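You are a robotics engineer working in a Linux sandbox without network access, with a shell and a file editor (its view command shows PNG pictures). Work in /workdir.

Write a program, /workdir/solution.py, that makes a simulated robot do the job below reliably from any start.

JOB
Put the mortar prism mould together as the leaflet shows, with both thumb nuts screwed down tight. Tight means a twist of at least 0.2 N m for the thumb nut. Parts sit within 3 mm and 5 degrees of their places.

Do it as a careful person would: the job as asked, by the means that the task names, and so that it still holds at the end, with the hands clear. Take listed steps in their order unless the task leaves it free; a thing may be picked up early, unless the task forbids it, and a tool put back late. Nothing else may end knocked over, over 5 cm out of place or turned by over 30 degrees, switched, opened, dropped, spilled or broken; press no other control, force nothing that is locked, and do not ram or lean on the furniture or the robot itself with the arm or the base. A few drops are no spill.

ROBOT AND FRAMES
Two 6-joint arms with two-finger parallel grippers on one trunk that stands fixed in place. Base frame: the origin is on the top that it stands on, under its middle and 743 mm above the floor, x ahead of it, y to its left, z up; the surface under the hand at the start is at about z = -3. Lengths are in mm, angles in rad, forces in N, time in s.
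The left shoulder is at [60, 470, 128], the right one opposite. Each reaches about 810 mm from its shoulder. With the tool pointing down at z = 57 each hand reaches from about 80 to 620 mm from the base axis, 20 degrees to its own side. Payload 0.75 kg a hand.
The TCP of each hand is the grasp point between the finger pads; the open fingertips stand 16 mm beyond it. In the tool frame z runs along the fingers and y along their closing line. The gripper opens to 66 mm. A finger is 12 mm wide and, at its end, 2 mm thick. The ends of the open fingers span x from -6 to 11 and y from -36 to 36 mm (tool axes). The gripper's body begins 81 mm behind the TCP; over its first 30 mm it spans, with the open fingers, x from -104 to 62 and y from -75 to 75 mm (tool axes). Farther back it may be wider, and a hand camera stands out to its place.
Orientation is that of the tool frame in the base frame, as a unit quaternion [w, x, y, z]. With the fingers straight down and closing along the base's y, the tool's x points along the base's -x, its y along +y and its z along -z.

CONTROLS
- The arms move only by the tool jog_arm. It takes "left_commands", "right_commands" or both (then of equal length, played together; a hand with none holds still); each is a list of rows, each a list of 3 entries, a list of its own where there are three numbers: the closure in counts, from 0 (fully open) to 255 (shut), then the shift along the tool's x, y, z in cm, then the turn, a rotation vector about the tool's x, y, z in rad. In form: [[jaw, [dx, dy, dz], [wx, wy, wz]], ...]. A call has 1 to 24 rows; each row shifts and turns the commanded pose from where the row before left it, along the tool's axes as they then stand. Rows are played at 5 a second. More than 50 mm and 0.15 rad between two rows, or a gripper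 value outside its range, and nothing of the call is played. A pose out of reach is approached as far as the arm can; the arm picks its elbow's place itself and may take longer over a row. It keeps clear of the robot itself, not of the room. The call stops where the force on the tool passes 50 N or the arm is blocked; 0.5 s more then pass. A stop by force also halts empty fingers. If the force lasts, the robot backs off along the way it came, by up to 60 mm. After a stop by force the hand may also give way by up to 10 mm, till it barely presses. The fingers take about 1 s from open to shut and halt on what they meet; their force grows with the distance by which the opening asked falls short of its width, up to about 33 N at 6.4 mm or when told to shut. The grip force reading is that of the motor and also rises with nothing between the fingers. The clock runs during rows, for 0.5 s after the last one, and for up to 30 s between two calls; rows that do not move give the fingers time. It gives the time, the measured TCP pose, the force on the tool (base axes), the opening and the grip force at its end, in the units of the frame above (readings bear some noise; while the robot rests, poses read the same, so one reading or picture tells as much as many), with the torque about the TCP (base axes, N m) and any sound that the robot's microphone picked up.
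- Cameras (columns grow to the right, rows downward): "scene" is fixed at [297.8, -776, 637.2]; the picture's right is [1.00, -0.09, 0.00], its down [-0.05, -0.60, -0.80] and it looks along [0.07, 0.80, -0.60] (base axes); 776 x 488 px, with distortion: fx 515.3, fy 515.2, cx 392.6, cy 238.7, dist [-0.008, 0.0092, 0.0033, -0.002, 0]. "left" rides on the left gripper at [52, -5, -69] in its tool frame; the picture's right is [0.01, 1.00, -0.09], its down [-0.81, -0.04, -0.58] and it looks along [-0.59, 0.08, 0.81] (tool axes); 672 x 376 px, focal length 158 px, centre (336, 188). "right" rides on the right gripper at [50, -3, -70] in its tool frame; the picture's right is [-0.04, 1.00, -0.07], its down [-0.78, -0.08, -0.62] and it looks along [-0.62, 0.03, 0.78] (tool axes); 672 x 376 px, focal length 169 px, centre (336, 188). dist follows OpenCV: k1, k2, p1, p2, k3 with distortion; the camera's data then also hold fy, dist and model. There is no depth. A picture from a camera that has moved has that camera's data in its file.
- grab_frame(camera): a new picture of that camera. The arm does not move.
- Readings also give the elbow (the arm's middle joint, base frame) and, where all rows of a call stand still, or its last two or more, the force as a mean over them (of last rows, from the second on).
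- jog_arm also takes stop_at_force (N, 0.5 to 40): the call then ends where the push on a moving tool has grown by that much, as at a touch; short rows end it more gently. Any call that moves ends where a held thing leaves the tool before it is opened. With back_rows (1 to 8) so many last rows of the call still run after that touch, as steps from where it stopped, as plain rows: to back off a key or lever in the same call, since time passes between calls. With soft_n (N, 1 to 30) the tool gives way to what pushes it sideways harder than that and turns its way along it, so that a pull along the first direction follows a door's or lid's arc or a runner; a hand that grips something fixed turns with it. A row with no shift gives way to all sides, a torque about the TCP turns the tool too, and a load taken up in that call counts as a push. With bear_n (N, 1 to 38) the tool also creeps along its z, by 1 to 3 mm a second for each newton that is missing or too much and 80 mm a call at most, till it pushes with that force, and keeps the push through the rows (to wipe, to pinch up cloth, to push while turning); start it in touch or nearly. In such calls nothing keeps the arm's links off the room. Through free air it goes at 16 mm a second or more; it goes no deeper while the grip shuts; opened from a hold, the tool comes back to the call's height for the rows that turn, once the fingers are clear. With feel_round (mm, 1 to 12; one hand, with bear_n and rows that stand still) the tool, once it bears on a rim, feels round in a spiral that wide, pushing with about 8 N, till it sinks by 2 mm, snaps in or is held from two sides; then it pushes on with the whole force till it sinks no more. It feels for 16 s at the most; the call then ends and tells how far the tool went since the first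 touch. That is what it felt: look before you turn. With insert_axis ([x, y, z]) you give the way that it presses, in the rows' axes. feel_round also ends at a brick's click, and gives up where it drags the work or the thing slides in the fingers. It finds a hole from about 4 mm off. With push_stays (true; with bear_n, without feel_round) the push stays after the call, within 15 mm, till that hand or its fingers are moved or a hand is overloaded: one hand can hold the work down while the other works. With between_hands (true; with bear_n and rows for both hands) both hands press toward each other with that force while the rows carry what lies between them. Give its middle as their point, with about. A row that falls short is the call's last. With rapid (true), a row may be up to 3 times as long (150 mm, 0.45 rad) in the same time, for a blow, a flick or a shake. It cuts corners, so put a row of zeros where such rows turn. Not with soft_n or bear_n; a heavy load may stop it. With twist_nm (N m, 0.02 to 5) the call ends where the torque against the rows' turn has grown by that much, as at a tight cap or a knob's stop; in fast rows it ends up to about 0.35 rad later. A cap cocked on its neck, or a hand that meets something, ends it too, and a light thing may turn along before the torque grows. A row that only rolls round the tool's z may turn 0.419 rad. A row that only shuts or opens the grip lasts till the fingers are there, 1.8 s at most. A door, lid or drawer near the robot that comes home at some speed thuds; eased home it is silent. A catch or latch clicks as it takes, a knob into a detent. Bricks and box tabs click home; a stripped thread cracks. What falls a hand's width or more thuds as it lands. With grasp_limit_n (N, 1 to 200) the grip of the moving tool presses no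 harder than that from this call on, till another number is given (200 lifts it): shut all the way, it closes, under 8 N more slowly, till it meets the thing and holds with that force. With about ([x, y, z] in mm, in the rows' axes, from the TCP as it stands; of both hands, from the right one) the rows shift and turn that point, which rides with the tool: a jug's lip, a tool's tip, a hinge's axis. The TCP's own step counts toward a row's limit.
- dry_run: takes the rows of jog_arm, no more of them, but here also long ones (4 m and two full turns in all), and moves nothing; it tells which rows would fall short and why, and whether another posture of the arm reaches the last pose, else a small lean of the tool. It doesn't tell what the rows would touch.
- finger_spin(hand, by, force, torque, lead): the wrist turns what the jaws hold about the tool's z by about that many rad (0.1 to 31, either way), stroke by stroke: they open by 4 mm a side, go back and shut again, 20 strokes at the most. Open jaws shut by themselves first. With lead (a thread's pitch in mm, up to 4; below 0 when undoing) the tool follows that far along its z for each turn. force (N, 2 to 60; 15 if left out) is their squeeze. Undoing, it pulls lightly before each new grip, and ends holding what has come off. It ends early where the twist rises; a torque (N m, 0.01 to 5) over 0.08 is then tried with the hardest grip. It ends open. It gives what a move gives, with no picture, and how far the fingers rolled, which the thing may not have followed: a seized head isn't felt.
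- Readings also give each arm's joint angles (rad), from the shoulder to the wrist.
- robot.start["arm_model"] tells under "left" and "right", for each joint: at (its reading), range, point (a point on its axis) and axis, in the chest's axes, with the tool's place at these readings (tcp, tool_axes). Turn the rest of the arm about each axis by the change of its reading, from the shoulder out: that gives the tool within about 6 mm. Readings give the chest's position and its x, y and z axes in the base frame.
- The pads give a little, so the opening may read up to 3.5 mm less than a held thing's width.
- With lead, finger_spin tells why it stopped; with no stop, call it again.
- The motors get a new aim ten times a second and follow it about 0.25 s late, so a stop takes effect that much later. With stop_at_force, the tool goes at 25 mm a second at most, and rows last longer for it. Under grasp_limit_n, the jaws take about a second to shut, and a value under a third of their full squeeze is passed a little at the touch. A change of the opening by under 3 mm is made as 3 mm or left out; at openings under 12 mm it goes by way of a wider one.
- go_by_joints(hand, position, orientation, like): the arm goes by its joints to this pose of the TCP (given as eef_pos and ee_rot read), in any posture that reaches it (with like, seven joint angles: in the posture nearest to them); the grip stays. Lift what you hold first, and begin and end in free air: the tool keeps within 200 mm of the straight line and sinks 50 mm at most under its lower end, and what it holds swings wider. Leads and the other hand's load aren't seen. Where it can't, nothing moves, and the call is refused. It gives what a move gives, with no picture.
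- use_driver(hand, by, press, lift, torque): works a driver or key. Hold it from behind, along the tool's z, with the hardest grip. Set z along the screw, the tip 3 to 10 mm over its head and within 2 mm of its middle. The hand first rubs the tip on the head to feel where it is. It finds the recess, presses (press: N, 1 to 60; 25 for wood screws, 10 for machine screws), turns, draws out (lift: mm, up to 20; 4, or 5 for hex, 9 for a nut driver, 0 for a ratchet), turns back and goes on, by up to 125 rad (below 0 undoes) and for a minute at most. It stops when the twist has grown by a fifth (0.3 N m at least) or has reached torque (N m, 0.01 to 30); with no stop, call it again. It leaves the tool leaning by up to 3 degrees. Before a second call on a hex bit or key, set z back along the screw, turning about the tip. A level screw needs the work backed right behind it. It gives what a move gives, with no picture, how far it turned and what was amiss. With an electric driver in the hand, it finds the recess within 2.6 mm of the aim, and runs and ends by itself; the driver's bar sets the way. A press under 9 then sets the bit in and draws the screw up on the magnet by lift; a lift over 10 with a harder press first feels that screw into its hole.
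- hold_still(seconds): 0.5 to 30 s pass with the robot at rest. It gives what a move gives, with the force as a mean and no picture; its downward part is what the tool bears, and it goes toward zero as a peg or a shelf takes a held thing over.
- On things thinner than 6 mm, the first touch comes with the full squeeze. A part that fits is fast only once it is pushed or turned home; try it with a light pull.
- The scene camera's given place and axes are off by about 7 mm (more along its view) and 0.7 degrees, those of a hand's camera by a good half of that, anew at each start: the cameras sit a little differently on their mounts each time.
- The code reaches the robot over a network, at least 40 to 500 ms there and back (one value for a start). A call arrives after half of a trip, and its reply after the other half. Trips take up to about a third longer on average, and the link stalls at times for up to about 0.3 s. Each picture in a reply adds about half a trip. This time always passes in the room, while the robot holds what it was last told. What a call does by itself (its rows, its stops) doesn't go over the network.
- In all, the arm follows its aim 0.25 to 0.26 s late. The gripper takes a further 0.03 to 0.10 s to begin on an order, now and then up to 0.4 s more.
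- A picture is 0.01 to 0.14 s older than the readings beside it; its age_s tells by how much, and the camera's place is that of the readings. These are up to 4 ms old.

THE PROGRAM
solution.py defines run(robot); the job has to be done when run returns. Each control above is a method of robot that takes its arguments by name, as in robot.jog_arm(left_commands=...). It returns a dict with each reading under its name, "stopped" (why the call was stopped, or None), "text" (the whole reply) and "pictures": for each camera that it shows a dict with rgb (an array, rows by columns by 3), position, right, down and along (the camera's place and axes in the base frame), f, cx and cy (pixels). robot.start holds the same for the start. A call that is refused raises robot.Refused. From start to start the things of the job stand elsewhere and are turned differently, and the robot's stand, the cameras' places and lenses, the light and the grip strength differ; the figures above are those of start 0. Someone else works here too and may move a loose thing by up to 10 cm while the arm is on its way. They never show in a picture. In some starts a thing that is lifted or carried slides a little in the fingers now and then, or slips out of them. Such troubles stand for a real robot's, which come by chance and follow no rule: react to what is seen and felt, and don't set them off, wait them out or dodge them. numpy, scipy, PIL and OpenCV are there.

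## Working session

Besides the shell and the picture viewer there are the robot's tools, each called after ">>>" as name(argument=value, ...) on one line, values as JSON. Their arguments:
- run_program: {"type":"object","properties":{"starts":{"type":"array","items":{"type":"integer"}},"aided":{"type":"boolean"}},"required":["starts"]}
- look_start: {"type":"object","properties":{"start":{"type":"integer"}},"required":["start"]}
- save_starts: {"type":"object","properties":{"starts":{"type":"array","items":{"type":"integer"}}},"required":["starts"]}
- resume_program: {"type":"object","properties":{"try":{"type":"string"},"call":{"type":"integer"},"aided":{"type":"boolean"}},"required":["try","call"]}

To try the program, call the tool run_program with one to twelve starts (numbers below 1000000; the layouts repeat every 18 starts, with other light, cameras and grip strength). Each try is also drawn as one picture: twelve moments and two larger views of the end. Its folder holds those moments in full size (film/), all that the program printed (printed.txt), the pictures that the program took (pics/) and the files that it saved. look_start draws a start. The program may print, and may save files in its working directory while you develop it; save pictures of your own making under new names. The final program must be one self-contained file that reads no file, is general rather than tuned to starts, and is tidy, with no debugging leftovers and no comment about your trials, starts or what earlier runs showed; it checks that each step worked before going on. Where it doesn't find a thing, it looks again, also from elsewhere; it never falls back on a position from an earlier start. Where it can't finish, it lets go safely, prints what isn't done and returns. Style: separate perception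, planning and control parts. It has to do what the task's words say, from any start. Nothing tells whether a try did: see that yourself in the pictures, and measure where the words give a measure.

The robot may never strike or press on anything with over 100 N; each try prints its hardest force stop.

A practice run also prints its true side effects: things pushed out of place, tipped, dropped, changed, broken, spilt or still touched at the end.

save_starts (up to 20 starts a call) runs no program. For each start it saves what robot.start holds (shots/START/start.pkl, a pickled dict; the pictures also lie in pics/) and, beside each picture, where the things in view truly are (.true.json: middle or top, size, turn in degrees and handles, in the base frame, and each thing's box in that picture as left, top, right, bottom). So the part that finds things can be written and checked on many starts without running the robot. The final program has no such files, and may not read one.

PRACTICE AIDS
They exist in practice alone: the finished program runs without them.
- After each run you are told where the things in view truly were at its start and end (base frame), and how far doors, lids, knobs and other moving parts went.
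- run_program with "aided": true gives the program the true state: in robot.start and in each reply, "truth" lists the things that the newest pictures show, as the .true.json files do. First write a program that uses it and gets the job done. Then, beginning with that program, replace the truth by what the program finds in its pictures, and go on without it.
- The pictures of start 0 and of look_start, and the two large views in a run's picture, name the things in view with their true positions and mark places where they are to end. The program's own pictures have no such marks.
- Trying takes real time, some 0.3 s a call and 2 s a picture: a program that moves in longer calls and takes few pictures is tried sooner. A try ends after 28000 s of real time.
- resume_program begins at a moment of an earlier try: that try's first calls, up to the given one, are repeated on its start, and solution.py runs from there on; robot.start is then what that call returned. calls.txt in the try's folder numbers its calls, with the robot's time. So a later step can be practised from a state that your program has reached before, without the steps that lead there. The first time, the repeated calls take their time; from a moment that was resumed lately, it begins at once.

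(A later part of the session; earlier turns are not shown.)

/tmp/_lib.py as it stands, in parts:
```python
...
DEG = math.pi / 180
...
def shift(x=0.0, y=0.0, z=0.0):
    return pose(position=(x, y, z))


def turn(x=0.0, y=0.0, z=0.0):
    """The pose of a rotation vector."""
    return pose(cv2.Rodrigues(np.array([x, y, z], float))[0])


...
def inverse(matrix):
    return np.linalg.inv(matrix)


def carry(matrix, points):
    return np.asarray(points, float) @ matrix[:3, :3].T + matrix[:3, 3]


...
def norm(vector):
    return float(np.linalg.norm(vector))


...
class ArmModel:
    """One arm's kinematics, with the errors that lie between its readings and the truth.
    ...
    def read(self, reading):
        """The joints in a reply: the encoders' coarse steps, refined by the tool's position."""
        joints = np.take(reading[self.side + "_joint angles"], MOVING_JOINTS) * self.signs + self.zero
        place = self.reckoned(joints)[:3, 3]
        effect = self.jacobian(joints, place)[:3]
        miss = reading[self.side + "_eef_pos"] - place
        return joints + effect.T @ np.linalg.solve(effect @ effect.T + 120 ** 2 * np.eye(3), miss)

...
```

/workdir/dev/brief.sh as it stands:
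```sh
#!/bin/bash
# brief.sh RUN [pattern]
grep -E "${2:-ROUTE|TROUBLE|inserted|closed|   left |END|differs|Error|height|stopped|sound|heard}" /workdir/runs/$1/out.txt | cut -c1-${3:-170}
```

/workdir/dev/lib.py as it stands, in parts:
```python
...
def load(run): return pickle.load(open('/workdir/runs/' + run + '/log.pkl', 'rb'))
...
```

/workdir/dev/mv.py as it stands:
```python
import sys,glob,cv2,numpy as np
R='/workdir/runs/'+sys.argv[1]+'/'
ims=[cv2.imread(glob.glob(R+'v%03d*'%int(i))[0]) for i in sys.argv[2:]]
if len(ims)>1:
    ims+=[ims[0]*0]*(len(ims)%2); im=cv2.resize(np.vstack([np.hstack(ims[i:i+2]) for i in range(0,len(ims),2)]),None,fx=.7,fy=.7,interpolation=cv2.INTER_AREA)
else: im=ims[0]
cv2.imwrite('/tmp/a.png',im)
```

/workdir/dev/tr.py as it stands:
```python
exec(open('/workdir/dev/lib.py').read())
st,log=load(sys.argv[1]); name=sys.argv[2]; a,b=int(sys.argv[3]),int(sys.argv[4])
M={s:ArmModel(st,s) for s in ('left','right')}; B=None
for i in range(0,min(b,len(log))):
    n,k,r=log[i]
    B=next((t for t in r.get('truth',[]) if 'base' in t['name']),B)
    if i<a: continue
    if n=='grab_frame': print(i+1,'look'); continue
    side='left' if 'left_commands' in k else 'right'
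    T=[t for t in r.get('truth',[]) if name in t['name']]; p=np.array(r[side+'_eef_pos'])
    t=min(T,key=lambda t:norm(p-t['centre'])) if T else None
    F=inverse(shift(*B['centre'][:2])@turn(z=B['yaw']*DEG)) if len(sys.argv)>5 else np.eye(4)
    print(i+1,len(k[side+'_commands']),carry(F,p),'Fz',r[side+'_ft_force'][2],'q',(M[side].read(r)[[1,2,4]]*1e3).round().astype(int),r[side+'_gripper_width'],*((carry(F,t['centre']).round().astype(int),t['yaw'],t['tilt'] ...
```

```bash
cd /workdir/dev; awk '/^ROUTE thumb nut 188/,/^ROUTE end plate 243/' ../runs/022_start3/out.txt | grep -v -E "swung" | cut -c1-170 | tail -42; python3 tr.py 022_start3 nut 203 233
```

```text
       nudge [1.1 -0.0 -0.0 | 0.62 -0.82 0.08] rise -12.2 stir 0.0 z 63.7 press -2.6 [0.5 0.9 1. ] [ -3.  -0.   7. -10. -15.   2.]
       nudge [-0.4 -1.8 -0.0 | 0.23 -0.24 -0.05] rise -4.1 stir 0.0 z 59.8 press 0.3 [0.4 0.9 0.7] [ -4.   1.   7. -13. -20.  -0.]
       nudge [-1.2 -1.2 -0.0 | 0.12 -0.02 0.01] rise -1.6 stir 0.0 z 59.7 press 5.8 [0.4 0.5 0.5] [ -4.   6.   5. -17. -25.   0.]
       nudge [-1.5 -0.8 -0.0 | 0.29 0.11 -0.07] rise -1.6 stir 0.0 z 59.6 press 10.0 [0.7 0.4 0.3] [ -3.  11.   4. -24. -31.   3.]
  [032] load 0.64 [-0.7 0.1 1.6 | -0.08 -1.60 -0.16] 27.4
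     ins h 8.9 behind 0.0
       nudge [-1.2 -0.5 -0.0 | 0.65 -1.22 -0.03] rise -3.0 stir 0.0 z 59.2 press 14.7 [0.8 0.4 0.7] [ -5.  21.   4. -28. -32.  -8.]
     ins h 8.6 behind 2.6
       nudge [-1.1 -0.3 -0.0 | -0.06 -0.54 0.43] rise -2.8 stir 0.0 z 58.9 press 21.7 [0.9 0.5 0.4] [ -3.  28.   6. -36. -39. -12.]
   inserted 8.4
       nudge [0.0 0.0 0.0 | 0.00 0.00 0.00] rise 5.0 stir 0.0 z 57.8 press -7.8 [0. 0. 0.] [ -3. -17.  -2. -18. -11.   4.]
       nudge [0.7 2.0 0.0 | 0.48 -0.42 0.33] rise 5.0 stir 0.0 z 61.3 press -10.8 [0.  0.4 0. ] [ -2. -22.  -7. -19.  -7.   7.]
       nudge [0.7 2.4 0.0 | 1.04 -0.38 0.30] rise 5.0 stir 0.0 z 67.5 press -10.7 [0.  0.8 0.6] [ -3. -21.  -3. -14.  -7.   5.]
   left 0.31 [7.3 16.6 0.1 | -0.02 0.00 -0.00] ([186.0, 148.0, 13.0], -46.0, 86)
TROUBLE 233 the thumb nut didn't stay where it was put
   truth differs 51 thumb nut [186.0, 148.0, 13.0] -46.0 86
     review base None [375.01  -1.71  13.07] 0.68 [-1.3 -2.1 0.0 | -0.01 0.01 0.35]
     review end plate 1 [470.45 -20.66  35.17] 0.71 [-0.5 0.7 1.0 | -0.74 -0.98 -0.19]
     review end plate 0 [281.62  14.46  35.83] 0.81 [-2.1 1.6 1.7 | -0.07 0.28 -0.24]
     review divider None [321.47 297.99  31.71] 0.84 [0.7 -0.4 -0.1 | -0.01 0.02 0.17]
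     review divider None [323.77 249.09  31.58] 0.73 [1.3 -0.9 -0.5 | -0.01 0.17 0.33]
     review divider None [317.7  345.76  32.99] 0.81 [-0.5 -1.7 0.5 | 0.10 -0.15 0.23]
     review thumb nut None [508.42 273.87  20.5 ] 0.92 [2.1 -2.0 0.2 | 0.28 0.19 1.16]
     review divider None [326.22 200.61  31.06] 0.79 [1.1 -0.8 -0.4 | -0.02 0.12 0.55]
     review thumb nut None [231.44 177.21  26.06] 0.23 [3.2 4.2 -0.0 | 0.02 0.00 -0.00]
   search True ['thumb nut'] 28 [('t', 0.77, [192.0, 144.0, 18.0]), ('t', 0.76, [192.0, 144.0, 20.0]), ('t', 0.71, [192.0, 145.0, 22.0])]
     new thumb nut [191.69 144.41  18.45] lean 87 novelty 1.00 0.70
     review base None [374.39  -2.73  13.13] 0.80 [-0.6 -1.0 0.1 | -0.03 0.02 -0.05]
     review end plate 1 [469.84 -21.69  35.23] 0.73 [-0.6 0.6 1.0 | -0.80 -1.12 -0.15]
     review end plate 0 [281.79  13.03  35.19] 0.91 [-2.8 2.0 1.0 | -0.43 0.35 0.10]
     review divider None [321.38 297.26  31.66] 0.78 [-0.1 -0.7 -0.1 | 0.01 0.00 -0.16]
     review divider None [323.77 248.42  31.3 ] 0.73 [-0.0 -0.7 -0.3 | -0.00 0.10 -0.13]
     review divider None [317.41 344.68  33.39] 0.81 [-0.3 -1.1 0.4 | 0.09 -0.11 -0.23]
     review thumb nut None [508.64 272.88  20.01] 0.92 [0.2 -1.0 -0.5 | 0.02 0.10 -0.14]
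     review divider None [326.15 200.44  30.83] 0.76 [-0.1 -0.2 -0.2 | -0.02 0.09 -0.69]
     review thumb nut None [192.02 144.82  18.1 ] 0.87 [0.3 0.4 -0.4 | -3.62 3.08 0.15]
  [033] around
  [034] around
  [035] around
  [036] around
SAVED 243 t=432 real 507
ROUTE end plate 243 [281.79  13.03  35.19] [('left', (1, 10), array([259.,  20.,  13.]))]
204 2 [547.1 405.   22. ] Fz 0.7 q [ 946 1035 1437] 27.4 [539 382  13] -110.0 86
205 1 [547.8 405.2  22. ] Fz -0.5 q [ 946 1035 1434] 27.4 [540 382  13] -113.0 86
206 1 [548.2 404.9  22.8] Fz -5.5 q [ 946 1033 1435] 27.4 [540 382  14] -114.0 86
207 1 [549.8 404.9  27.6] Fz -6.5 q [ 941 1024 1443] 27.4 [542 382  19] -120.0 86
208 1 [548.6 404.8  35. ] Fz -6.8 q [ 931 1019 1463] 27.4 [540 381  26] -116.0 86
209 6 [547.8 405.   96.3] Fz -6.4 q [ 854  943 1590] 27.4 [540 382  87] -114.0 86
210 look
211 7 [498.5 400.6 164.2] Fz -0.9 q [ 622 1109 1652] 27.4 [491 377 155] -114.0 86
212 24 [305.8 225.7 132.8] Fz -1.4 q [ 362 1566 1504] 27.4 [300 230 108] -134.0 30
213 16 [213.3 160.6 167.6] Fz -1.6 q [ 231 1809 1422] 27.4 [223 164 143] -170.0 1
214 5 [212.6 159.4 128.7] Fz 3.1 q [ 296 1876 1336] 27.4 [223 163 104] -170.0 1
215 1 [210.9 163.4 115. ] Fz 2.3 q [ 316 1899 1316] 27.4 [221 168  90] -171.0 1
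216 1 [209.6 162.6  99.6] Fz 2.7 q [ 346 1914 1281] 27.4 [220 167  75] -170.0 1
217 1 [209.5 163.4  85.6] Fz 2.0 q [ 376 1932 1253] 27.4 [219 168  61] -170.0 1
218 1 [209.1 161.4  76.9] Fz 3.5 q [ 394 1940 1225] 27.4 [219 165  52] -171.0 1
219 look
220 1 [210.1 162.8  64.5] Fz 2.2 q [ 429 1952 1210] 27.4 [221 167  40] -170.0 0
221 1 [210.7 162.1  60.7] Fz 5.1 q [ 443 1952 1206] 27.4 [221 166  36] -170.0 0
222 1 [210.9 161.8  60.7] Fz 10.6 q [ 444 1951 1206] 27.4 [221 166  36] -170.0 0
223 1 [210.8 161.7  60.6] Fz 14.8 q [ 446 1951 1208] 27.4 [221 166  36] -170.0 1
224 look
225 1 [210.2 161.   60.1] Fz 19.4 q [ 455 1949 1218] 27.4 [221 165  36] -171.0 1
226 1 [209.8 160.8  59.9] Fz 26.4 q [ 462 1949 1226] 27.4 [221 165  36] -171.0 2
227 1 [210.2 160.5  60. ] Fz 8.5 q [ 463 1949 1227] 27.4 [221 165  36] -171.0 2
228 2 [210.2 160.5  60.1] Fz 0.6 q [ 463 1949 1227] 44.5 [221 160  35] -170.0 11
229 1 [209.5 158.5  58.8] Fz -1.9 q [ 463 1949 1215] 44.5 [220 159  34] -171.0 13
230 1 [209.4 158.1  62.3] Fz -4.9 q [ 452 1949 1217] 44.5 [216 157  33] -165.0 21
231 1 [209.4 157.   68.4] Fz -4.8 q [ 439 1940 1228] 44.5 [187 148  13] -47.0 86
232 6 [211.1 162.  133.2] Fz -5.3 q [ 292 1884 1362] 44.5 [186 148  13] -46.0 86
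233 look
```

```bash
cd /workdir/dev; ./brief.sh 022_start9 "" 230 | tail -42
```

```text
   inserted 10.0
     height 10.2 ([324.0, 21.0, 53.0], 20.0, 0)
     height 9.0 ([324.0, 21.0, 52.0], 54.0, 0)
     height 7.8 ([324.0, 21.0, 51.0], 87.0, 0)
     height 6.7 ([324.0, 21.0, 50.0], 121.0, 0)
     height 5.9 ([324.0, 21.0, 48.0], 154.0, 0)
     height 4.1 ([324.0, 21.0, 47.0], -172.0, 0)
     height 3.0 ([324.0, 21.0, 46.0], -139.0, 0)
     height 3.9 ([324.0, 21.0, 45.0], -105.0, 0)
     height 2.6 ([324.0, 21.0, 43.0], -72.0, 0)
   left 0.81 [-0.2 0.8 -0.3 | 0.38 -0.07 -0.01] ([324.0, 21.0, 43.0], -105.0, 0)
ROUTE thumb nut 478 [173.42 306.31   8.77] [('left', 90, array([ 93., -90.,   0.])), ('right', -60, array([ 250., -118.,    3.])), ('right', 0, array([ 297., -218.,    8.]))]
   closed 28.1 28.922907714453885 [-0.5 0.7 -1.1 | 0.48 -0.11 -0.71]
   inserted 6.7
   left 0.84 [0.0 -0.8 -1.7 | -0.46 4.64 -0.05] ([127.0, -91.0, 8.0], -104.0, 86)
ROUTE thumb nut 525 [120.53 -88.02   0.57] [('right', -60, array([ 250., -118.,    3.])), ('right', 0, array([ 297., -218.,    8.]))]
TROUBLE 538 the fingers don't get down to the thumb nut
   truth differs 12 mould divider [225.0, 269.0, 26.0] 2.0 17
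   truth differs 12 thumb nut [127.0, -91.0, 8.0] -104.0 86
ROUTE thumb nut 552 [120.26 -89.86  -6.5 ] [('right', 110, array([ 93., -90.,   0.])), ('right', -60, array([ 251., -116.,    3.])), ('right', 0, array([ 297., -215.,    8.]))]
TROUBLE 559 the thumb nut isn't where it was
   truth differs 12 mould divider [225.0, 269.0, 26.0] 2.0 17
   truth differs 25 thumb nut [127.0, -91.0, 8.0] -104.0 86
TROUBLE 576 no hand can bring a thumb nut to its place
   truth differs 12 mould divider [225.0, 269.0, 26.0] 2.0 17
   truth differs 25 thumb nut [127.0, -91.0, 8.0] -104.0 86
TROUBLE 589 no hand can bring a thumb nut to its place
   truth differs 12 mould divider [225.0, 269.0, 26.0] 2.0 17
   truth differs 21 thumb nut [127.0, -91.0, 8.0] -104.0 86
TROUBLE 601 no hand can bring a thumb nut to its place
   truth differs 12 mould divider [225.0, 269.0, 26.0] 2.0 17
   truth differs 17 thumb nut [127.0, -91.0, 8.0] -104.0 86
TROUBLE 614 no hand can bring a thumb nut to its place
   truth differs 12 mould divider [225.0, 269.0, 26.0] 2.0 17
   truth differs 21 thumb nut [127.0, -91.0, 8.0] -104.0 86
TROUBLE 626 no hand can bring a thumb nut to its place
   truth differs 12 mould divider [225.0, 269.0, 26.0] 2.0 17
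   truth differs 21 thumb nut [127.0, -91.0, 8.0] -104.0 86
TROUBLE 637 no hand can bring a thumb nut to its place
   truth differs 12 mould divider [225.0, 269.0, 26.0] 2.0 17
   truth differs 21 thumb nut [127.0, -91.0, 8.0] -104.0 86
END False ['thumb nut', 'divider', 'divider', 'divider', 'divider'] 642 1088.1 real 1336
```

```bash
cd /workdir/dev; python3 mv.py 022_start3 31 32 34 35
```

```text
(no output)
```

View /tmp/a.png

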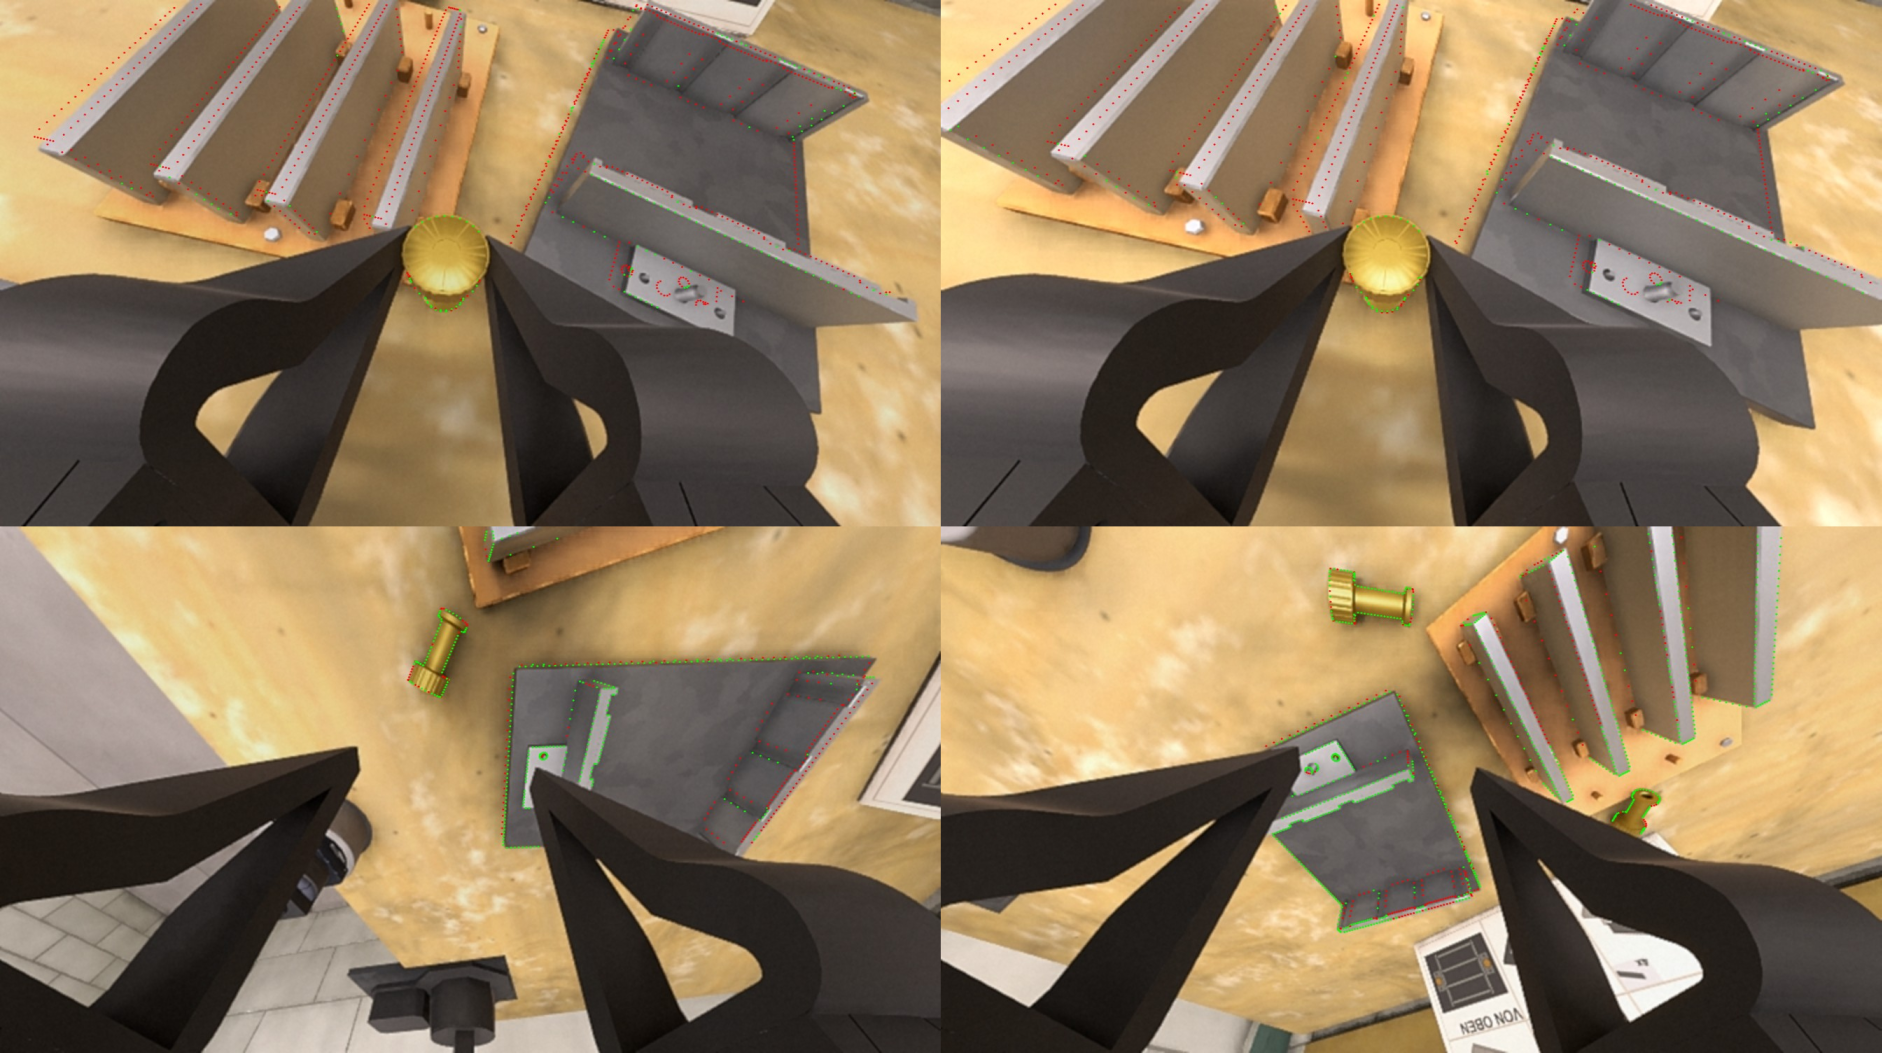

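```bash
cd /workdir/dev; awk '/^ROUTE thumb nut 525/,/^ROUTE thumb nut 552/' ../runs/022_start9/out.txt | grep -v -E "swung|review (div|end)" | cut -c1-150 | head -24; python3 tr.py 022_start9 nut 512 538; grep -E "^SAVED|new |review" ../runs/022_start9/out.txt | head -22 | cut -c1-120
```

```text
ROUTE thumb nut 525 [120.53 -88.02   0.57] [('right', -60, array([ 250., -118.,    3.])), ('right', 0, array([ 297., -218.,    8.]))]
  [049] pick 0.77 [-0.2 -2.2 -2.2 | -1.35 13.48 0.56] [0.1 0.2 -0.5 | -0.03 -0.04 -0.00]
       nudge [-2.5 2.5 -0.0 | -0.80 13.73 0.52] rise -14.0 stir 0.0 z 59.6 press -4.7 [0.7 0.8 0.8] [ -5.   5. -13.  13.   5. -12.]
       nudge [-8.4 -1.2 -0.0 | 0.15 8.32 1.56] rise -14.0 stir 0.0 z 47.0 press -3.2 [0.8 0.9 0.3] [ -8.   5.  -6.  15.   4. -10.]
       nudge [-2.9 -1.3 -0.0 | -0.27 2.96 0.40] rise -9.8 stir 0.0 z 38.5 press -1.9 [0.9 1.  0.2] [-7.  4. -0. 10.  5. -5.]
       nudge [-0.8 -0.9 -0.0 | -0.23 0.82 0.20] rise -4.2 stir 0.0 z 34.9 press -2.2 [0.9 1.  0.1] [-6.  3.  4. 11.  0. -7.]
  [050] pick 0.62 [-0.7 -2.9 -2.8 | -1.26 12.54 0.51] [0.5 0.2 -1.6 | 0.11 0.17 0.02]
       nudge [-0.8 -0.2 -0.0 | 0.53 -0.89 -0.15] rise -14.0 stir 0.0 z 26.5 press -1.3 [0.9 0.9 0.6] [-6.  5.  5.  8.  1. -5.]
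       nudge [2.6 3.9 -0.0 | 1.59 -1.70 0.03] rise -14.0 stir 0.0 z 12.3 press -1.3 [0.8 1.  0.7] [ -6.   1.   6.   7.  -5. -10.]
       nudge [1.0 1.8 -0.0 | 0.83 -1.05 0.24] rise -9.4 stir 0.0 z 6.7 press 6.8 [0.8 0.8 0.5] [ -5.   7.   9.   8. -12. -15.]
TROUBLE 538 the fingers don't get down to the thumb nut
   truth differs 12 mould divider [225.0, 269.0, 26.0] 2.0 17
   truth differs 12 thumb nut [127.0, -91.0, 8.0] -104.0 86
       nudge [0.0 0.0 0.0 | 0.00 0.00 0.00] rise 5.0 stir 0.0 z 6.6 press -3.6 [0. 0. 0.] [ -4. -13.  -2.   8.  -5. -14.]
       nudge [-0.1 -0.2 0.0 | -0.05 0.07 0.04] rise 5.0 stir 0.0 z 7.7 press -9.3 [0.  0.2 0. ] [ -4. -23.  -5.   7.  -0.  -7.]
       nudge [-0.8 -1.2 0.0 | -0.65 0.32 -0.14] rise 5.0 stir 0.0 z 13.5 press -10.3 [0.  0.6 0.3] [ -4. -24.  -6.   7.  -2.   1.]
     review base None [307.46 -95.95   3.34] 0.89 [0.3 2.2 0.1 | -0.00 0.06 -0.06]
     review thumb nut 0 [317.8   22.83  38.11] 0.93 [-0.4 -0.5 -0.7 | 1.33 -0.06 -0.02]
     review thumb nut None [120.26 -89.86  -6.5 ] 0.89 [0.4 1.0 -4.3 | -0.41 -2.13 -2.68]
  [051] around
  [052] around
  [053] around
  [054] around
SAVED 552 t=864 real 1101
513 look
514 1 [137.  -94.4  26.6] Fz -4.1 q [1067  670 1375] 28.5 [127 -90   8] -105.0 86
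515 1 [137.9 -95.1  26.9] Fz 1.1 q [1065  673 1368] 27.0 [127 -91   8] -96.0 88
516 1 [137.9 -94.6  26.9] Fz -2.7 q [1062  678 1367] 27.0 [127 -91   8] -96.0 88
517 1 [137.7 -93.6  26.8] Fz 3.3 q [1058  687 1363] 27.0 [127 -90   8] -96.0 88
518 1 [137.7 -93.6  26.8] Fz 3.4 q [1058  687 1362] 27.0 [127 -90   8] -96.0 88
519 1 [137.8 -94.1  26.8] Fz 6.9 q [1057  687 1359] 27.0 [127 -90   8] -95.0 88
520 1 [137.8 -94.4  26.8] Fz -1.4 q [1063  677 1368] 27.0 [127 -91   8] -95.0 88
521 2 [138.  -96.9  26.6] Fz 1.7 q [1064  676 1356] 44.8 [127 -91   8] -104.0 86
522 1 [138.5 -97.   28.3] Fz -1.9 q [1064  670 1363] 44.8 [127 -91   8] -104.0 86
523 1 [139.  -99.5  34.3] Fz -3.2 q [1064  650 1375] 44.8 [127 -91   8] -104.0 86
524 6 [137.1 -96.2  93.6] Fz -5.6 q [1037  502 1562] 44.8 [127 -91   8] -104.0 86
525 look
526 24 [378.  453.7 220.7] Fz 4.3 q [  59 1555 1524] 44.8 [324  21  43] -105.0 0
527 10 [289.1 538.9 209.2] Fz 3.9 q [-190 1826 1517] 44.8 [324  21  43] -105.0 0
528 24 [162.4 -92.   80.6] Fz 0.5 q [ 566 1439 1426] 44.5 [127 -91   8] -104.0 86
529 2 [154.5 -87.7  78. ] Fz 0.1 q [ 578 1432 1424] 44.5 [127 -91   8] -104.0 86
530 look
531 1 [159.8 -84.8  58.2] Fz 0.1 q [ 662 1403 1450] 44.5 [127 -91   8] -104.0 86
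532 1 [153.7 -85.3  44.9] Fz 1.5 q [ 718 1397 1478] 44.5 [127 -91   8] -104.0 86
533 1 [151.4 -86.   36.1] Fz 2.7 q [ 747 1397 1483] 44.5 [127 -91   8] -104.0 86
534 1 [150.4 -87.6  32.4] Fz 2.4 q [ 758 1398 1487] 44.5 [127 -91   8] -104.0 86
535 look
536 1 [146.9 -91.8  22.9] Fz 3.3 q [ 774 1415 1478] 44.5 [127 -91   8] -104.0 86
537 1 [148.5 -89.7   8.7] Fz 3.2 q [ 799 1421 1436] 44.5 [127 -91   8] -104.0 86
538 1 [149.1 -88.7   3.2] Fz 11.3 q [ 808 1423 1420] 44.5 [127 -91   8] -104.0 86
SAVED 0 t=0 real 0
     new end plate [ 257.69 -314.89   12.06] lean 1 novelty 1.00 0.89
     new end plate [ 261.96 -387.05   14.45] lean 0 novelty 1.00 0.71
     new divider [218.07 276.29  21.69] lean 0 novelty 1.00 0.68
     new divider [226.4  226.67  21.17] lean 0 novelty 0.95 0.81
     new divider [224.26 126.91  21.76] lean 0 novelty 1.00 0.73
     new divider [222.57 176.47  21.34] lean 0 novelty 0.91 0.68
     new thumb nut [396.06  86.22   4.22] lean 84 novelty 1.00 0.83
     new thumb nut [173.07 307.06   8.24] lean 102 novelty 0.95 0.78
     review base None [308.62 -95.93   3.2 ] 0.89 [0.2 0.2 0.0 | 0.04 -0.02 -0.06]
     review end plate None [ 257.73 -314.5    11.19] 0.95 [-0.1 0.1 0.4 | 0.18 0.11 -0.03]
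     review end plate None [ 262.14 -387.95   11.14] 0.91 [-0.1 -0.1 0.1 | -0.11 0.04 -0.02]
     review divider None [217.64 276.36  19.99] 0.94 [0.1 -0.5 0.0 | 0.02 0.05 0.07]
     review divider None [225.73 227.15  19.91] 0.88 [0.2 -0.5 0.0 | 0.01 0.07 0.11]
     review divider None [223.94 127.31  19.97] 0.88 [0.3 -0.4 0.0 | -0.02 0.10 0.06]
     review divider None [221.87 177.01  19.83] 0.85 [0.3 -0.4 0.0 | -0.09 0.01 0.10]
     review thumb nut None [395.67  86.09   4.55] 0.91 [-0.4 -0.1 0.3 | 0.21 -1.17 0.35]
     review thumb nut None [173.42 306.31   8.77] 0.82 [0.3 -0.7 0.5 | -0.22 -0.08 0.54]
SAVED 45 t=107 real 139
     review base None [308.27 -96.51   3.19] 0.92 [-0.3 -0.6 -0.0 | -0.02 0.01 0.01]
     review end plate None [ 257.68 -315.13   11.5 ] 0.92 [-0.1 -0.6 0.3 | 0.52 0.19 0.07]
     new end plate [ 260.15 -388.88   11.15] lean 0 novelty 1.00 0.97
```

```bash
cd /workdir/dev; for r in 2 7 3; do echo == $r; awk '/^ROUTE divider/,0' ../runs/022_start$r/out.txt | grep -E "ROUTE|DELIVER|TROUBLE|inserted|\] tip|\] load" | sed -E 's/array//g; s/ +/ /g' | cut -c1-84 | awk '/\] load/{print "   L",$1,$3,"z",$6; next} /\] tip/{print "   T",$1,$8; next} {print}' | tr '\n' ';' | sed 's/;ROUTE/\nROUTE/g; s/;DELIVER/\n DELIVER/g; s/   //g' | cut -c1-900; echo; done
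```

```text
== 2
ROUTE divider 692 [277.77 337.78 20.51] [('left', (0, 10), ([261., 105., 6.]))];L [063] 0.70 z -0.2
 DELIVER divider 711 [('left', (0, 10), ([261., 105., 6.]))];L [064] 0.65 z 0.1;L [066] 0.63 z -0.1;T [068] -0.04;T [069] 0.03; inserted -1.1;TROUBLE 744 the divider didn't stay where it was put
ROUTE divider 759 [279.34 292.32 19.93] [('left', (0, 10), ([269., 58., 6.]))];L [077] 0.78 z 0.2
 DELIVER divider 778 [('left', (0, 10), ([269., 58., 6.]))];L [078] 0.69 z -0.2;L [080] 0.73 z 0.0;T [082] 3.65; not inserted 34.2;L [083] 0.75 z -1.1;T [085] -4.04; not inserted 35.3;L [086] 0.71 z 1.1;T [088] 5.68; not inserted 32.6;L [089] 0.74 z -1.1;T [091] -0.01;T [092] -1.24; inserted 1.7
ROUTE divider 893 [280.91 246.91 20.16] [('left', (0, 10), ([276., 8., 6.]))];L [096] 0.75 z -0.5
 DELIVER divider 914 [('left', (0, 10), ([276., 8., 6.]))];L [097] 0.68 z 0.7;L [099] 0.71 z -0.1;T [101] 0.14;T [102] 0.00; inserted -0.6
ROUTE divider 948 [282.29 201.63 19.95] [('left', (0, 20), ([282., -41., 6.]))];L [106] 0.79 z 0.2
 DELIVER divider 968 [('left', (0, 20), ([282., -41., 6.]))];L [107] 0.63 z 0.0;L [109] 0.61 z 0.0;T [111] 0.08;T [112] -3.94; not inserted 29.6;L [113] 0.66 z 5.4;T [115] 0.07;T [116] 0.37;T [117] 1.42; not inserted 13.6;L [118] 0.62 z 0.7;T [120] 1.22;T [121] -0.11;T [122] 7.14; not inserted 12.4;L [123] 0.68 z -0.3;T [125] -0.12;T [126] 0.03;T [127] 5.84; not inserted 11.4;L [128] 0.65 z -0.5;T [130] -3.03; not inserted 33.8;L [131] 0.60 z 1.4;T [133] 0.02;T [134] 0.01;T [135] 5.38; not inserted 10.0;TROUBLE 1215 the divider doesn't go into its place
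 DELIVER divider 1229 [('left', (0, 20), ([ 166., -114., -8.])), ('right', (0, 10), (;TROUBLE 1234 the left arm was stopped in row 1 (left hand): the force on the tool pa
 DELIVER divider 1253 [('left', (0, 20), ([ 166., -114., -8.])), ('right', (0, 10), (;L [144] 0.74 z -7.1;L [145] 0.72 z -0.0; inserted -4.8
ROUTE divider 1284 [ 165.51 -114.51 11.4 ] [('right', (0, 10), ([283., -42., 6.]))];L [148] 0.71 z -0.9
 DELIVER divider 1310 [('right', (0, 10), ([283., -42., 6.]))];L [149] 0.77 z -0.1;L [151] 0.76 z 0.0;T [153] 0.07;T [154] 0.04; inserted 0.7
ROUTE divider 1345 [275.74 5.62 22.02] [('left', (0, 10), ([276., 7., 6.]))];L [158] 0.64 z -1.2
 DELIVER divider 1368 [('left', (0, 10), ([276., 7., 6.]))];L [159] 0.67 z -0.0;L [161] 0.70 z -0.0;T [163] -0.13;T [164] 0.02; inserted 1.2
ROUTE divider 1409 [263.67 102.42 25.82] [('left', (0, 10), ([263., 106., 6.]))];L [172] 0.64 z -0.9
 DELIVER divider 1437 [('left', (0, 10), ([263., 106., 6.]))];L [173] 0.58 z -0.1;L [175] 0.58 z -0.0;T [177] -0.02;T [178] 3.65; not inserted 29.0;L [179] 0.66 z -1.1;T [181] -0.03;T [182] 4.71; not inserted 28.3;L [183] 0.66 z -0.9;T [185] 1.66; not inserted 33.8;L [186] 0.64 z -0.9;T [188] -1.97; not inserted 32.5;L [189] 0.73 z 3.1;T [191] -0.03;T [192] 2.61; not inserted 28.6;L [193] 0.71 z -1.1;T [195] -0.09;T [196] -0.11; inserted -3.1
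ROUTE divider 1588 [273.71 11.28 22.61] [('left', (0, 10), ([274., 9., 6.]))];L [200] 0.68 z -1.6
 DELIVER divider 1617 [('left', (0, 10), ([274., 9., 6.]))];L [201] 0.69 z -0.0;L [203] 0.62 z -0.0;T [205] -2.16; not inserted 33.4;L [206] 0.61 z -1.3;T [208] 6.56; not inserted 34.4;L [209] 0.72 z -1.2;T [211] 7.53; not inserted 32.2;L [212] 0.69 z -0.9;T [214] 4.47; not inserted 35.3;L [215] 0.62 z -0.9;T [217] 0.07;T [218] 0.11; inserted 0.7
ROUTE divider 1741 [271.3 57.08 14.82] [('left', (0, 10), ([269., 57., 6.]))];L [222] 0.53 z -5.4
 DELIVER divider 1762 [('left', (0, 10), ([269., 57., 6.]))];L [223] 0.51 z -0.1;L [225] 0.53 z 0.4;T [227] -7.17; not inserted 34.3;L [228] 0.70 z 1.5;T [230] 1.61; not inserted 34.6;L [231] 0.69 z -1.3;T [233] 0.04;T [234] -3.19; not inserted 28.6;L [235] 0.60 z -0.1;T [237] 0.09;T [238] -0.09;T [239] 7.40; not inserted 13.7;L [240] 0.53 z -1.5;T [242] -2.64; not inserted 34.5;L [243] 0.59 z 0.5;T [245] 0.16;T [246] -0.95;T [247] 9.33; not inserted 14.1;TROUBLE 1945 the divider doesn't go into its place
 DELIVER divider 1960 [('left', (0, 10), ([478., 138., -8.])), ('left', (0, 10), ([26;L [252] 0.73 z -0.7;L [253] 0.68 z 0.0; inserted -6.8
ROUTE divider 1987 [262.31 102.75 22.75] [('left', (0, 20), ([263., 106., 6.]))];TROUBLE 2010 the left arm was stopped in row 5 (left hand): the force on the tool pa
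 DELIVER divider 2027 [('left', (0, 20), ([262., 105., 6.]))];L [260] 0.47 z 5.1;L [262] 0.44 z 2.1;T [264] -10.10; not inserted 35.8;L [265] 0.66 z -3.8;T [267] -0.02;T [268] -0.02;T [269] 8.08; not inserted 10.0;L [270] 0.69 z 0.7;T [272] -0.02;T [273] 0.02;T [274] 7.98; not inserted 9.6;L [275] 0.61 z -1.1;T [277] -3.90; not inserted 34.7;L [278] 0.57 z -1.1;T [280] 4.05; not inserted 31.6;L [281] 0.62 z 0.7;T [283] -3.56; not inserted 35.4;TROUBLE 2216 the divider doesn't go into its place
 DELIVER divider 2232 [('left', (0, 20), ([ 166., -114., -8.])), ('right', (0, 20), (;L [288] 0.62 z -0.4;L [289] 0.56 z -3.1; inserted -6.7
ROUTE divider 2262 [478.8 136.83 11.36] [('left', (0, 10), ([262., 105., 6.]))];L [292] 0.76 z -0.1
 DELIVER divider 2286 [('left', (0, 10), ([262., 105., 6.]))];L [293] 0.48 z 0.1;L [295] 0.60 z -0.0;T [297] -0.02;T [298] 0.04; inserted -0.5;TROUBLE 2321 the divider didn't stay where it was put
ROUTE divider 2332 [263.37 106.3 19.8 ] [('left', (0, 10), ([263., 107., 6.]))];L [306] 0.58 z -5.5
 DELIVER divider 2356 [('left', (0, 10), ([263., 107., 6.]))];L [307] 0.55 z -0.1;L [309] 0.55 z 0.0;T [311] 0.88;T [312] 5.75; not inserted 25.3;L [313] 0.61 z -3.3;T [315] 4.70; not inserted 33.8;L [316] 0.64 z -0.8;T [318] -0.01;T [319] 0.02; inserted 0.1
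ROUTE divider 2440 [ 173.89 -114.4 11.3 ] [('right', (0, 20), ([268., 58., 6.]))];L [323] 0.75 z -0.7
 DELIVER divider 2463 [('right', (0, 20), ([268., 58., 6.]))];L [324] 0.70 z -0.0;L [326] 0.69 z 0.1;T [328] 0.19;T [329] -0.02; inserted 0.1;TROUBLE 2501 the divider didn't stay where it was put
ROUTE divider 2517 [261.18 102.25 25.83] [('left', (0, 20), ([263., 106., 6.]))];L [337] 0.63 z 0.2
 DELIVER divider 2541 [('left', (0, 20), ([263., 106., 6.]))];L [338] 0.50 z -0.1;L [340] 0.50 z -0.0;T [342] 1.85; not inserted 34.5;L [343] 0.57 z -1.3;T [345] 5.33; not inserted 32.7;L [346] 0.61 z -1.3;T [348] -0.07;T [349] -0.01; inserted 1.0;TROUBLE 2621 the divider didn't stay where it was put;

== 7
ROUTE divider 616 [229.35 273.71 24.24] [('left', (0, 20), ([331., -57., 9.]))];L [060] 0.69 z -0.2
 DELIVER divider 635 [('left', (0, 20), ([331., -57., 9.]))];L [061] 0.61 z 11.3;L [063] 0.58 z -0.9;T [065] -3.78; not inserted 31.5;L [066] 0.50 z -1.8;T [068] 6.91; not inserted 30.7;L [069] 0.53 z 7.2;T [071] -7.05; not inserted 34.7;L [072] 0.54 z 4.6;T [074] -11.66; not inserted 35.3;L [075] 0.54 z 1.7;T [077] 6.96; not inserted 33.5;L [078] 0.60 z -0.6;T [080] -2.82; not inserted 31.2;TROUBLE 771 the divider doesn't go into its place
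 DELIVER divider 785 [('left', (0, 20), ([ 114., -101., -6.])), ('right', (0, 10), ([;L [085] 0.65 z -0.0;L [086] 0.63 z -0.0; inserted -6.7
ROUTE divider 812 [ 114.76 -102.05 13.65] [('right', (0, 10), ([301., -93., 9.]))];L [089] 0.57 z -0.1
 DELIVER divider 835 [('right', (0, 10), ([301., -93., 9.]))];L [090] 0.55 z 0.1;L [092] 0.53 z 0.0;T [094] 0.00;T [095] -0.02; inserted 0.6;TROUBLE 868 the divider didn't stay where it was put
ROUTE divider 878 [301.81 -94.85 22.37] [('right', (0, 10), ([301., -94., 9.]))];L [103] 0.55 z 1.0
 DELIVER divider 909 [('right', (0, 10), ([301., -94., 9.]))];L [104] 0.58 z 0.5;L [106] 0.59 z -0.8;T [108] 0.04;T [109] -0.55; inserted -11.0;TROUBLE 956 the divider didn't stay where it was put
ROUTE divider 969 [227.89 228.85 24.36] [('left', (0, 20), ([330., -56., 9.]))];L [117] 0.69 z 0.4
 DELIVER divider 990 [('left', (0, 20), ([330., -56., 9.]))];L [118] 0.57 z 0.1;L [120] 0.59 z 0.2;T [122] -3.60; not inserted 33.4;L [123] 0.51 z 1.1;T [125] 0.01;T [126] 0.21; inserted -1.3
ROUTE divider 1058 [231.73 185.33 24.33] [('left', (0, 20), ([360., -19., 9.]))];L [130] 0.66 z 0.3
 DELIVER divider 1079 [('left', (0, 20), ([360., -19., 9.]))];L [131] 0.48 z -0.0;L [133] 0.50 z -0.0;T [135] 0.37;T [136] 2.41; not inserted 26.0;L [137] 0.56 z 6.9;T [139] -1.85; not inserted 33.8;L [140] 0.44 z -0.8;T [142] -9.07; not inserted 27.7;L [143] 0.43 z 1.7;T [145] 11.09; not inserted 30.2;L [146] 0.50 z 8.9;T [148] -6.29; not inserted 33.3;L [149] 0.51 z 1.7;T [151] 2.48; not inserted 32.7;TROUBLE 1225 the divider doesn't go into its place
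 DELIVER divider 1240 [('left', (0, 20), ([110., 115., -6.])), ('left', (0, 20), ([36;L [156] 0.51 z 3.5;L [157] 0.62 z -0.4; inserted -6.2
ROUTE divider 1263 [331.23 -54.5 27.04] [('right', (0, 10), ([330., -56., 9.]))];L [160] 0.44 z -1.3
 DELIVER divider 1286 [('right', (0, 10), ([330., -56., 9.]))];L [161] 0.49 z 0.1;L [163] 0.49 z 0.0;T [165] -0.07;T [166] 0.00; inserted 0.7;TROUBLE 1318 the divider didn't stay where it was put
ROUTE divider 1328 [330.26 -57.21 23.54] [('right', (0, 10), ([330., -56., 9.]))];L [174] 0.60 z 0.4
 DELIVER divider 1356 [('right', (0, 10), ([330., -56., 9.]))];L [175] 0.60 z 1.1;L [177] 0.60 z 0.2;T [179] -0.05;T [180] 0.68;T [181] 3.70; not inserted 4.8;L [182] 0.55 z -0.9;T [184] -0.07;T [185] 0.01;T [186] 2.07; not inserted 4.5;L [187] 0.40 z -0.2;T [189] 0.05;T [190] -0.02;T [191] 0.79; not inserted 3.3;L [192] 0.40 z 0.2;T [194] -0.02;T [195] -0.06; inserted 3.1;TROUBLE 1534 the divider didn't stay where it was put
ROUTE divider 1544 [235.66 142.88 24.16] [('left', (0, 20), ([360., -18., 9.]))];L [203] 0.70 z 0.4
 DELIVER divider 1566 [('left', (0, 20), ([360., -18., 9.]))];L [204] 0.50 z 3.9;L [206] 0.47 z 0.0;T [208] 12.48; not inserted 34.2;L [209] 0.50 z 3.2;T [211] -5.92; not inserted 30.9;L [212] 0.54 z 1.3;T [214] -5.50; not inserted 28.2;L [215] 0.66 z 9.2;T [217] 3.04; not inserted 32.7;L [218] 0.69 z 1.3;T [220] -2.04; not inserted 33.6;L [221] 0.68 z -0.6;T [223] -0.28;T [224] -0.06; inserted 3.1
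ROUTE divider 1706 [110.96 111.43 13.92] [('left', (0, 20), ([389., 19., 9.]))];L [228] 0.69 z -0.1
 DELIVER divider 1726 [('left', (0, 20), ([389., 19., 9.]))];L [229] 0.51 z 0.1;L [231] 0.50 z 0.1;T [233] 7.58; not inserted 32.5;L [234] 0.49 z 5.7;T [236] -3.85; not inserted 33.6;L [237] 0.51 z 2.5;T [239] -2.01; not inserted 32.2;L [240] 0.55 z 0.8;T [242] -7.70; not inserted 32.4;L [243] 0.56 z 1.6;T [245] -4.83; not inserted 34.7;L [246] 0.60 z 1.6;T [248] 8.08; not inserted 32.1;TROUBLE 1860 the divider doesn't go into its place
 DELIVER divider 1874 [('left', (0, 20), ([110., 115., -6.])), ('left', (0, 20), ([38;L [253] 0.62 z 4.9;L [254] 0.61 z 1.9; inserted -9.2
ROUTE divider 1899 [110.54 113.27 13.7 ] [('left', (0, 20), ([389., 18., 9.]))];L [257] 0.64 z -0.4
 DELIVER divider 1918 [('left', (0, 20), ([389., 18., 9.]))];L [258] 0.44 z 3.0;L [260] 0.39 z -0.0;T [262] -7.15; not inserted 27.7;L [263] 0.42 z 0.2;T [265] 13.44; not inserted 33.1;L [266] 0.57 z 5.4;T [268] -9.87; not inserted 32.5;L [269] 0.69 z 9.8;T [271] 0.48;T [272] -0.23; inserted 3.1;TROUBLE 2022 no hand can bring a divider to its place
ROUTE divider 2032 [387.95 17.82 31.23] [('left', (0, -10), ([389., 19., 9.]))];L [280] 0.28 z -1.6
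 DELIVER divider 2061 [('left', (0, -10), ([389., 19., 9.]))];L [281] 0.30 z 0.7;L [283] 0.24 z 6.0;TROUBLE 2072 the base isn't where it was
 DELIVER divider 2078 [('left', (0, -10), ([110., 115., -6.])), ('left', (0, 20), ([3;L [285] 0.28 z -0.1;L [286] 0.30 z 0.2; inserted -14.8;

== 3
ROUTE divider 1059 [317.41 344.68 33.39] [('left', (0, 10), ([390., 79., 13.]))];L [112] 0.83 z 1.0
 DELIVER divider 1081 [('left', (0, 10), ([390., 79., 13.]))];L [113] 0.65 z 0.0;L [115] 0.70 z -0.0;T [117] 0.01;T [118] 0.02; inserted -0.7;TROUBLE 1119 the divider didn't stay where it was put
ROUTE divider 1129 [321.38 297.26 31.66] [('left', (0, 10), ([380., 26., 13.]))];L [126] 0.81 z 1.0
 DELIVER divider 1149 [('left', (0, 10), ([380., 26., 13.]))];L [127] 0.78 z -0.0;L [129] 0.79 z 0.0;T [131] -0.01;T [132] 0.00; inserted 0.3;TROUBLE 1183 the divider didn't stay where it was put
ROUTE divider 1193 [393.98 80.71 27.85] [('left', (0, 10), ([391., 80., 13.]))];L [140] 0.59 z -4.1
 DELIVER divider 1216 [('left', (0, 10), ([391., 80., 13.]))];L [141] 0.56 z -0.0;L [143] 0.59 z 0.0;T [145] -0.04;T [146] 7.19; not inserted 27.1;L [147] 0.63 z -0.5;T [149] 0.06;T [150] 5.01; not inserted 30.5;L [151] 0.67 z 0.6;T [153] 0.02;T [154] 2.46; not inserted 31.9;L [155] 0.71 z -0.1;T [157] 0.03;T [158] 0.01; inserted -3.7;TROUBLE 1329 the divider didn't stay where it was put
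ROUTE divider 1339 [395.32 77.97 26.91] [('left', (0, 10), ([390., 78., 13.]))];L [166] 0.60 z -4.1
 DELIVER divider 1362 [('left', (0, 10), ([390., 78., 13.]))];L [167] 0.62 z -0.0;L [169] 0.61 z 0.0;T [171] 0.03;T [172] 4.33; not inserted 30.7;L [173] 0.60 z 0.1;T [175] 1.46;T [176] 1.69; not inserted 31.0;L [177] 0.62 z -0.5;T [179] 0.05;T [180] 2.83; not inserted 31.2;L [181] 0.62 z -1.0;T [183] 0.02;T [184] 0.01; inserted -3.2;TROUBLE 1477 the divider didn't stay where it was put
ROUTE divider 1487 [393.5 78.5 26.96] [('left', (0, 10), ([390., 78., 14.]))];L [192] 0.80 z -8.0
 DELIVER divider 1513 [('left', (0, 10), ([390., 78., 14.]))];L [193] 0.78 z -0.0;L [195] 0.76 z -0.0;T [197] 0.01;T [198] -0.00; inserted -0.5;TROUBLE 1548 the divider didn't stay where it was put;
```

```bash
cd /workdir/dev; cat > t3.py <<'E'
exec(open('lib.py').read())
for run,starts in (('022_start2',(711,778,914,968,1310)),('022_start7',(835,990,1079,1566,1726,1918)),('022_start3',(1081,1149))):
    st,log=load(run); M={s:ArmModel(st,s) for s in ('left','right')}
    for a in starts:
        B=[t for n,k,r in log[:a+15] for t in r.get('truth',[]) if 'base' in t['name']][-1]
        F=inverse(shift(*B['centre'][:2])@turn(z=B['yaw']*DEG)); looks=0; out=[]
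        for n,k,r in log[a:a+70]:
            if n=='grab_frame':
                looks+=1; out.append('L')
                if looks==4: break
                continue
            if looks<1: continue
            side='left' if 'left_commands' in k else 'right'; p=np.array(r[side+'_eef_pos'])
            t=min([t for t in r['truth'] if 'divider' in t['name']],key=lambda t:norm(p-t['centre']))
            e=carry(F,p); c=carry(F,t['centre'])
            out.append('%.1f,%.0f(%.1f,%d,%d)'%(e[0],e[2],c[0],c[2],t['tilt']))
        i=[j for j,o in enumerate(out) if o=='L'][1]
        print(run,a,' '.join(out[i-1:i+13]))
    del log
E
python3 t3.py
```

```text
022_start2 711 0.9,81(-0.5,74,1) L 1.4,80(0.3,73,0) 0.9,77(-0.6,70,1) 0.4,74(-0.6,67,1) 1.2,74(-0.7,67,1) 0.8,72(-0.7,65,1) 0.8,67(-0.7,60,1) L 1.0,64(-0.7,57,1) L
022_start2 778 -0.5,89(0.6,77,1) L -1.1,87(0.8,74,1) -0.8,84(0.6,71,1) -0.6,82(0.6,69,1) -0.6,81(0.5,68,0) -0.4,81(1.4,68,0) -0.6,79(1.5,66,1) -0.6,79(1.5,66,1) -0.9,78(0.5,64,2) -1.6,75(0.5,62,4) L -1.6,75(0.5,62,4) -1.8,75(-0.5,62,4)
022_start2 914 -0.6,89(0.8,76,1) L -1.0,84(0.8,71,0) -2.0,78(-0.2,66,0) -2.0,78(-0.4,66,0) -2.1,76(-0.4,63,1) L -2.2,73(-0.4,60,1) -2.2,71(-0.4,58,1) -2.5,67(-0.4,54,1) L
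022_start2 968 -6.0,91(-2.2,77,0) L -5.0,85(-1.1,71,0) -4.2,83(0.7,69,0) -4.5,83(-0.3,68,0) -5.4,82(-1.4,69,0) -5.5,82(-1.7,68,1) -5.2,80(-1.2,66,1) -4.8,80(-0.4,66,1) -4.7,78(-0.4,64,1) -4.9,75(-0.3,61,1) L -5.3,71(-0.3,57,1) L
022_start2 1310 -4.1,86(-1.4,75,1) L -3.7,81(-0.5,70,1) -3.9,80(-0.4,69,1) -3.7,80(-0.4,69,1) -4.0,76(-1.4,65,0) -3.2,75(-0.4,65,0) -2.9,73(-0.4,62,0) L -3.5,70(-0.4,59,0) -4.2,66(-1.4,55,0) L
022_start7 835 -1.7,86(-0.2,77,0) L -1.9,82(-0.2,74,0) -1.9,80(-0.8,71,0) -2.2,77(-0.2,69,1) -2.0,76(-0.2,67,0) -1.9,75(-0.2,67,0) -1.7,72(-0.2,63,0) L -2.0,67(-0.2,59,0) -1.9,63(-0.2,55,0) L
022_start7 990 -4.6,86(0.7,74,1) L -4.0,86(0.7,75,1) -5.0,86(0.0,74,0) -6.1,84(-1.5,72,0) -6.8,83(-2.1,71,0) -6.0,83(-0.7,71,0) -5.9,82(-1.2,70,1) -6.3,81(-1.2,69,1) -6.8,79(-2.1,67,1) -7.1,76(-2.1,64,3) L -7.2,75(-2.8,64,4) -6.2,78(-1.5,66,4)
022_start7 1079 -6.1,89(-1.5,78,1) L -5.5,84(-1.3,73,1) -5.4,82(-1.1,71,0) -5.9,81(-1.1,69,0) -5.3,80(-0.5,69,0) -4.9,80(-0.7,68,1) -4.0,80(0.1,68,1) -4.8,77(0.1,65,0) -5.0,75(-0.7,63,1) L -5.0,68(-0.7,57,0) L
022_start7 1566 -6.2,92(-1.3,79,1) L -6.9,89(-1.9,75,1) -6.3,86(-1.1,72,1) -5.2,85(-0.5,71,1) -5.7,83(-0.5,70,1) -5.9,82(-0.5,68,1) -5.2,79(-0.5,66,1) L -5.2,79(0.1,66,1) -5.2,80(0.1,66,1) -2.0,85(3.5,71,2) -3.4,90(1.5,76,2) -4.1,94(0.9,80,2)
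022_start7 1726 -4.4,90(-0.4,79,1) L -4.2,86(-0.4,75,1) -5.0,82(-1.2,71,0) -5.1,80(-1.2,69,0) -4.8,78(-1.2,67,1) -4.9,77(-1.2,66,2) -4.6,75(-0.6,64,3) L -4.5,75(-1.2,64,3) -4.3,75(-0.4,64,3) -3.2,78(0.2,67,3) -3.1,80(0.2,69,3) -3.5,87(0.0,76,3)
022_start7 1918 -6.7,90(-3.4,77,1) L -5.7,86(-2.6,74,1) -5.7,84(-1.8,71,1) -6.5,82(-3.2,69,0) -6.1,81(-3.2,68,0) -6.1,81(-3.2,68,0) -6.1,81(-3.2,68,0) -6.1,81(-3.2,68,0) -7.9,70(-5.2,59,8) L -6.9,71(-4.0,59,7) -5.4,73(-2.6,61,7) -6.1,75(-3.2,63,8)
022_start3 1081 3.3,101(0.3,87,1) L 3.0,98(0.3,84,1) 3.3,96(1.1,81,1) 3.5,94(1.1,79,1) 3.7,92(1.1,77,1) 3.4,90(1.1,75,1) 3.3,86(1.1,72,1) L 2.4,82(0.2,68,1) L
022_start3 1149 3.5,98(1.0,86,0) L 3.5,94(1.0,81,1) 3.3,94(1.0,81,1) 3.8,90(1.2,77,0) 3.4,89(0.4,77,0) 3.1,87(0.2,74,0) 3.0,84(0.1,71,0) L 3.0,80(0.2,68,0) 3.1,76(0.2,63,0) L
```

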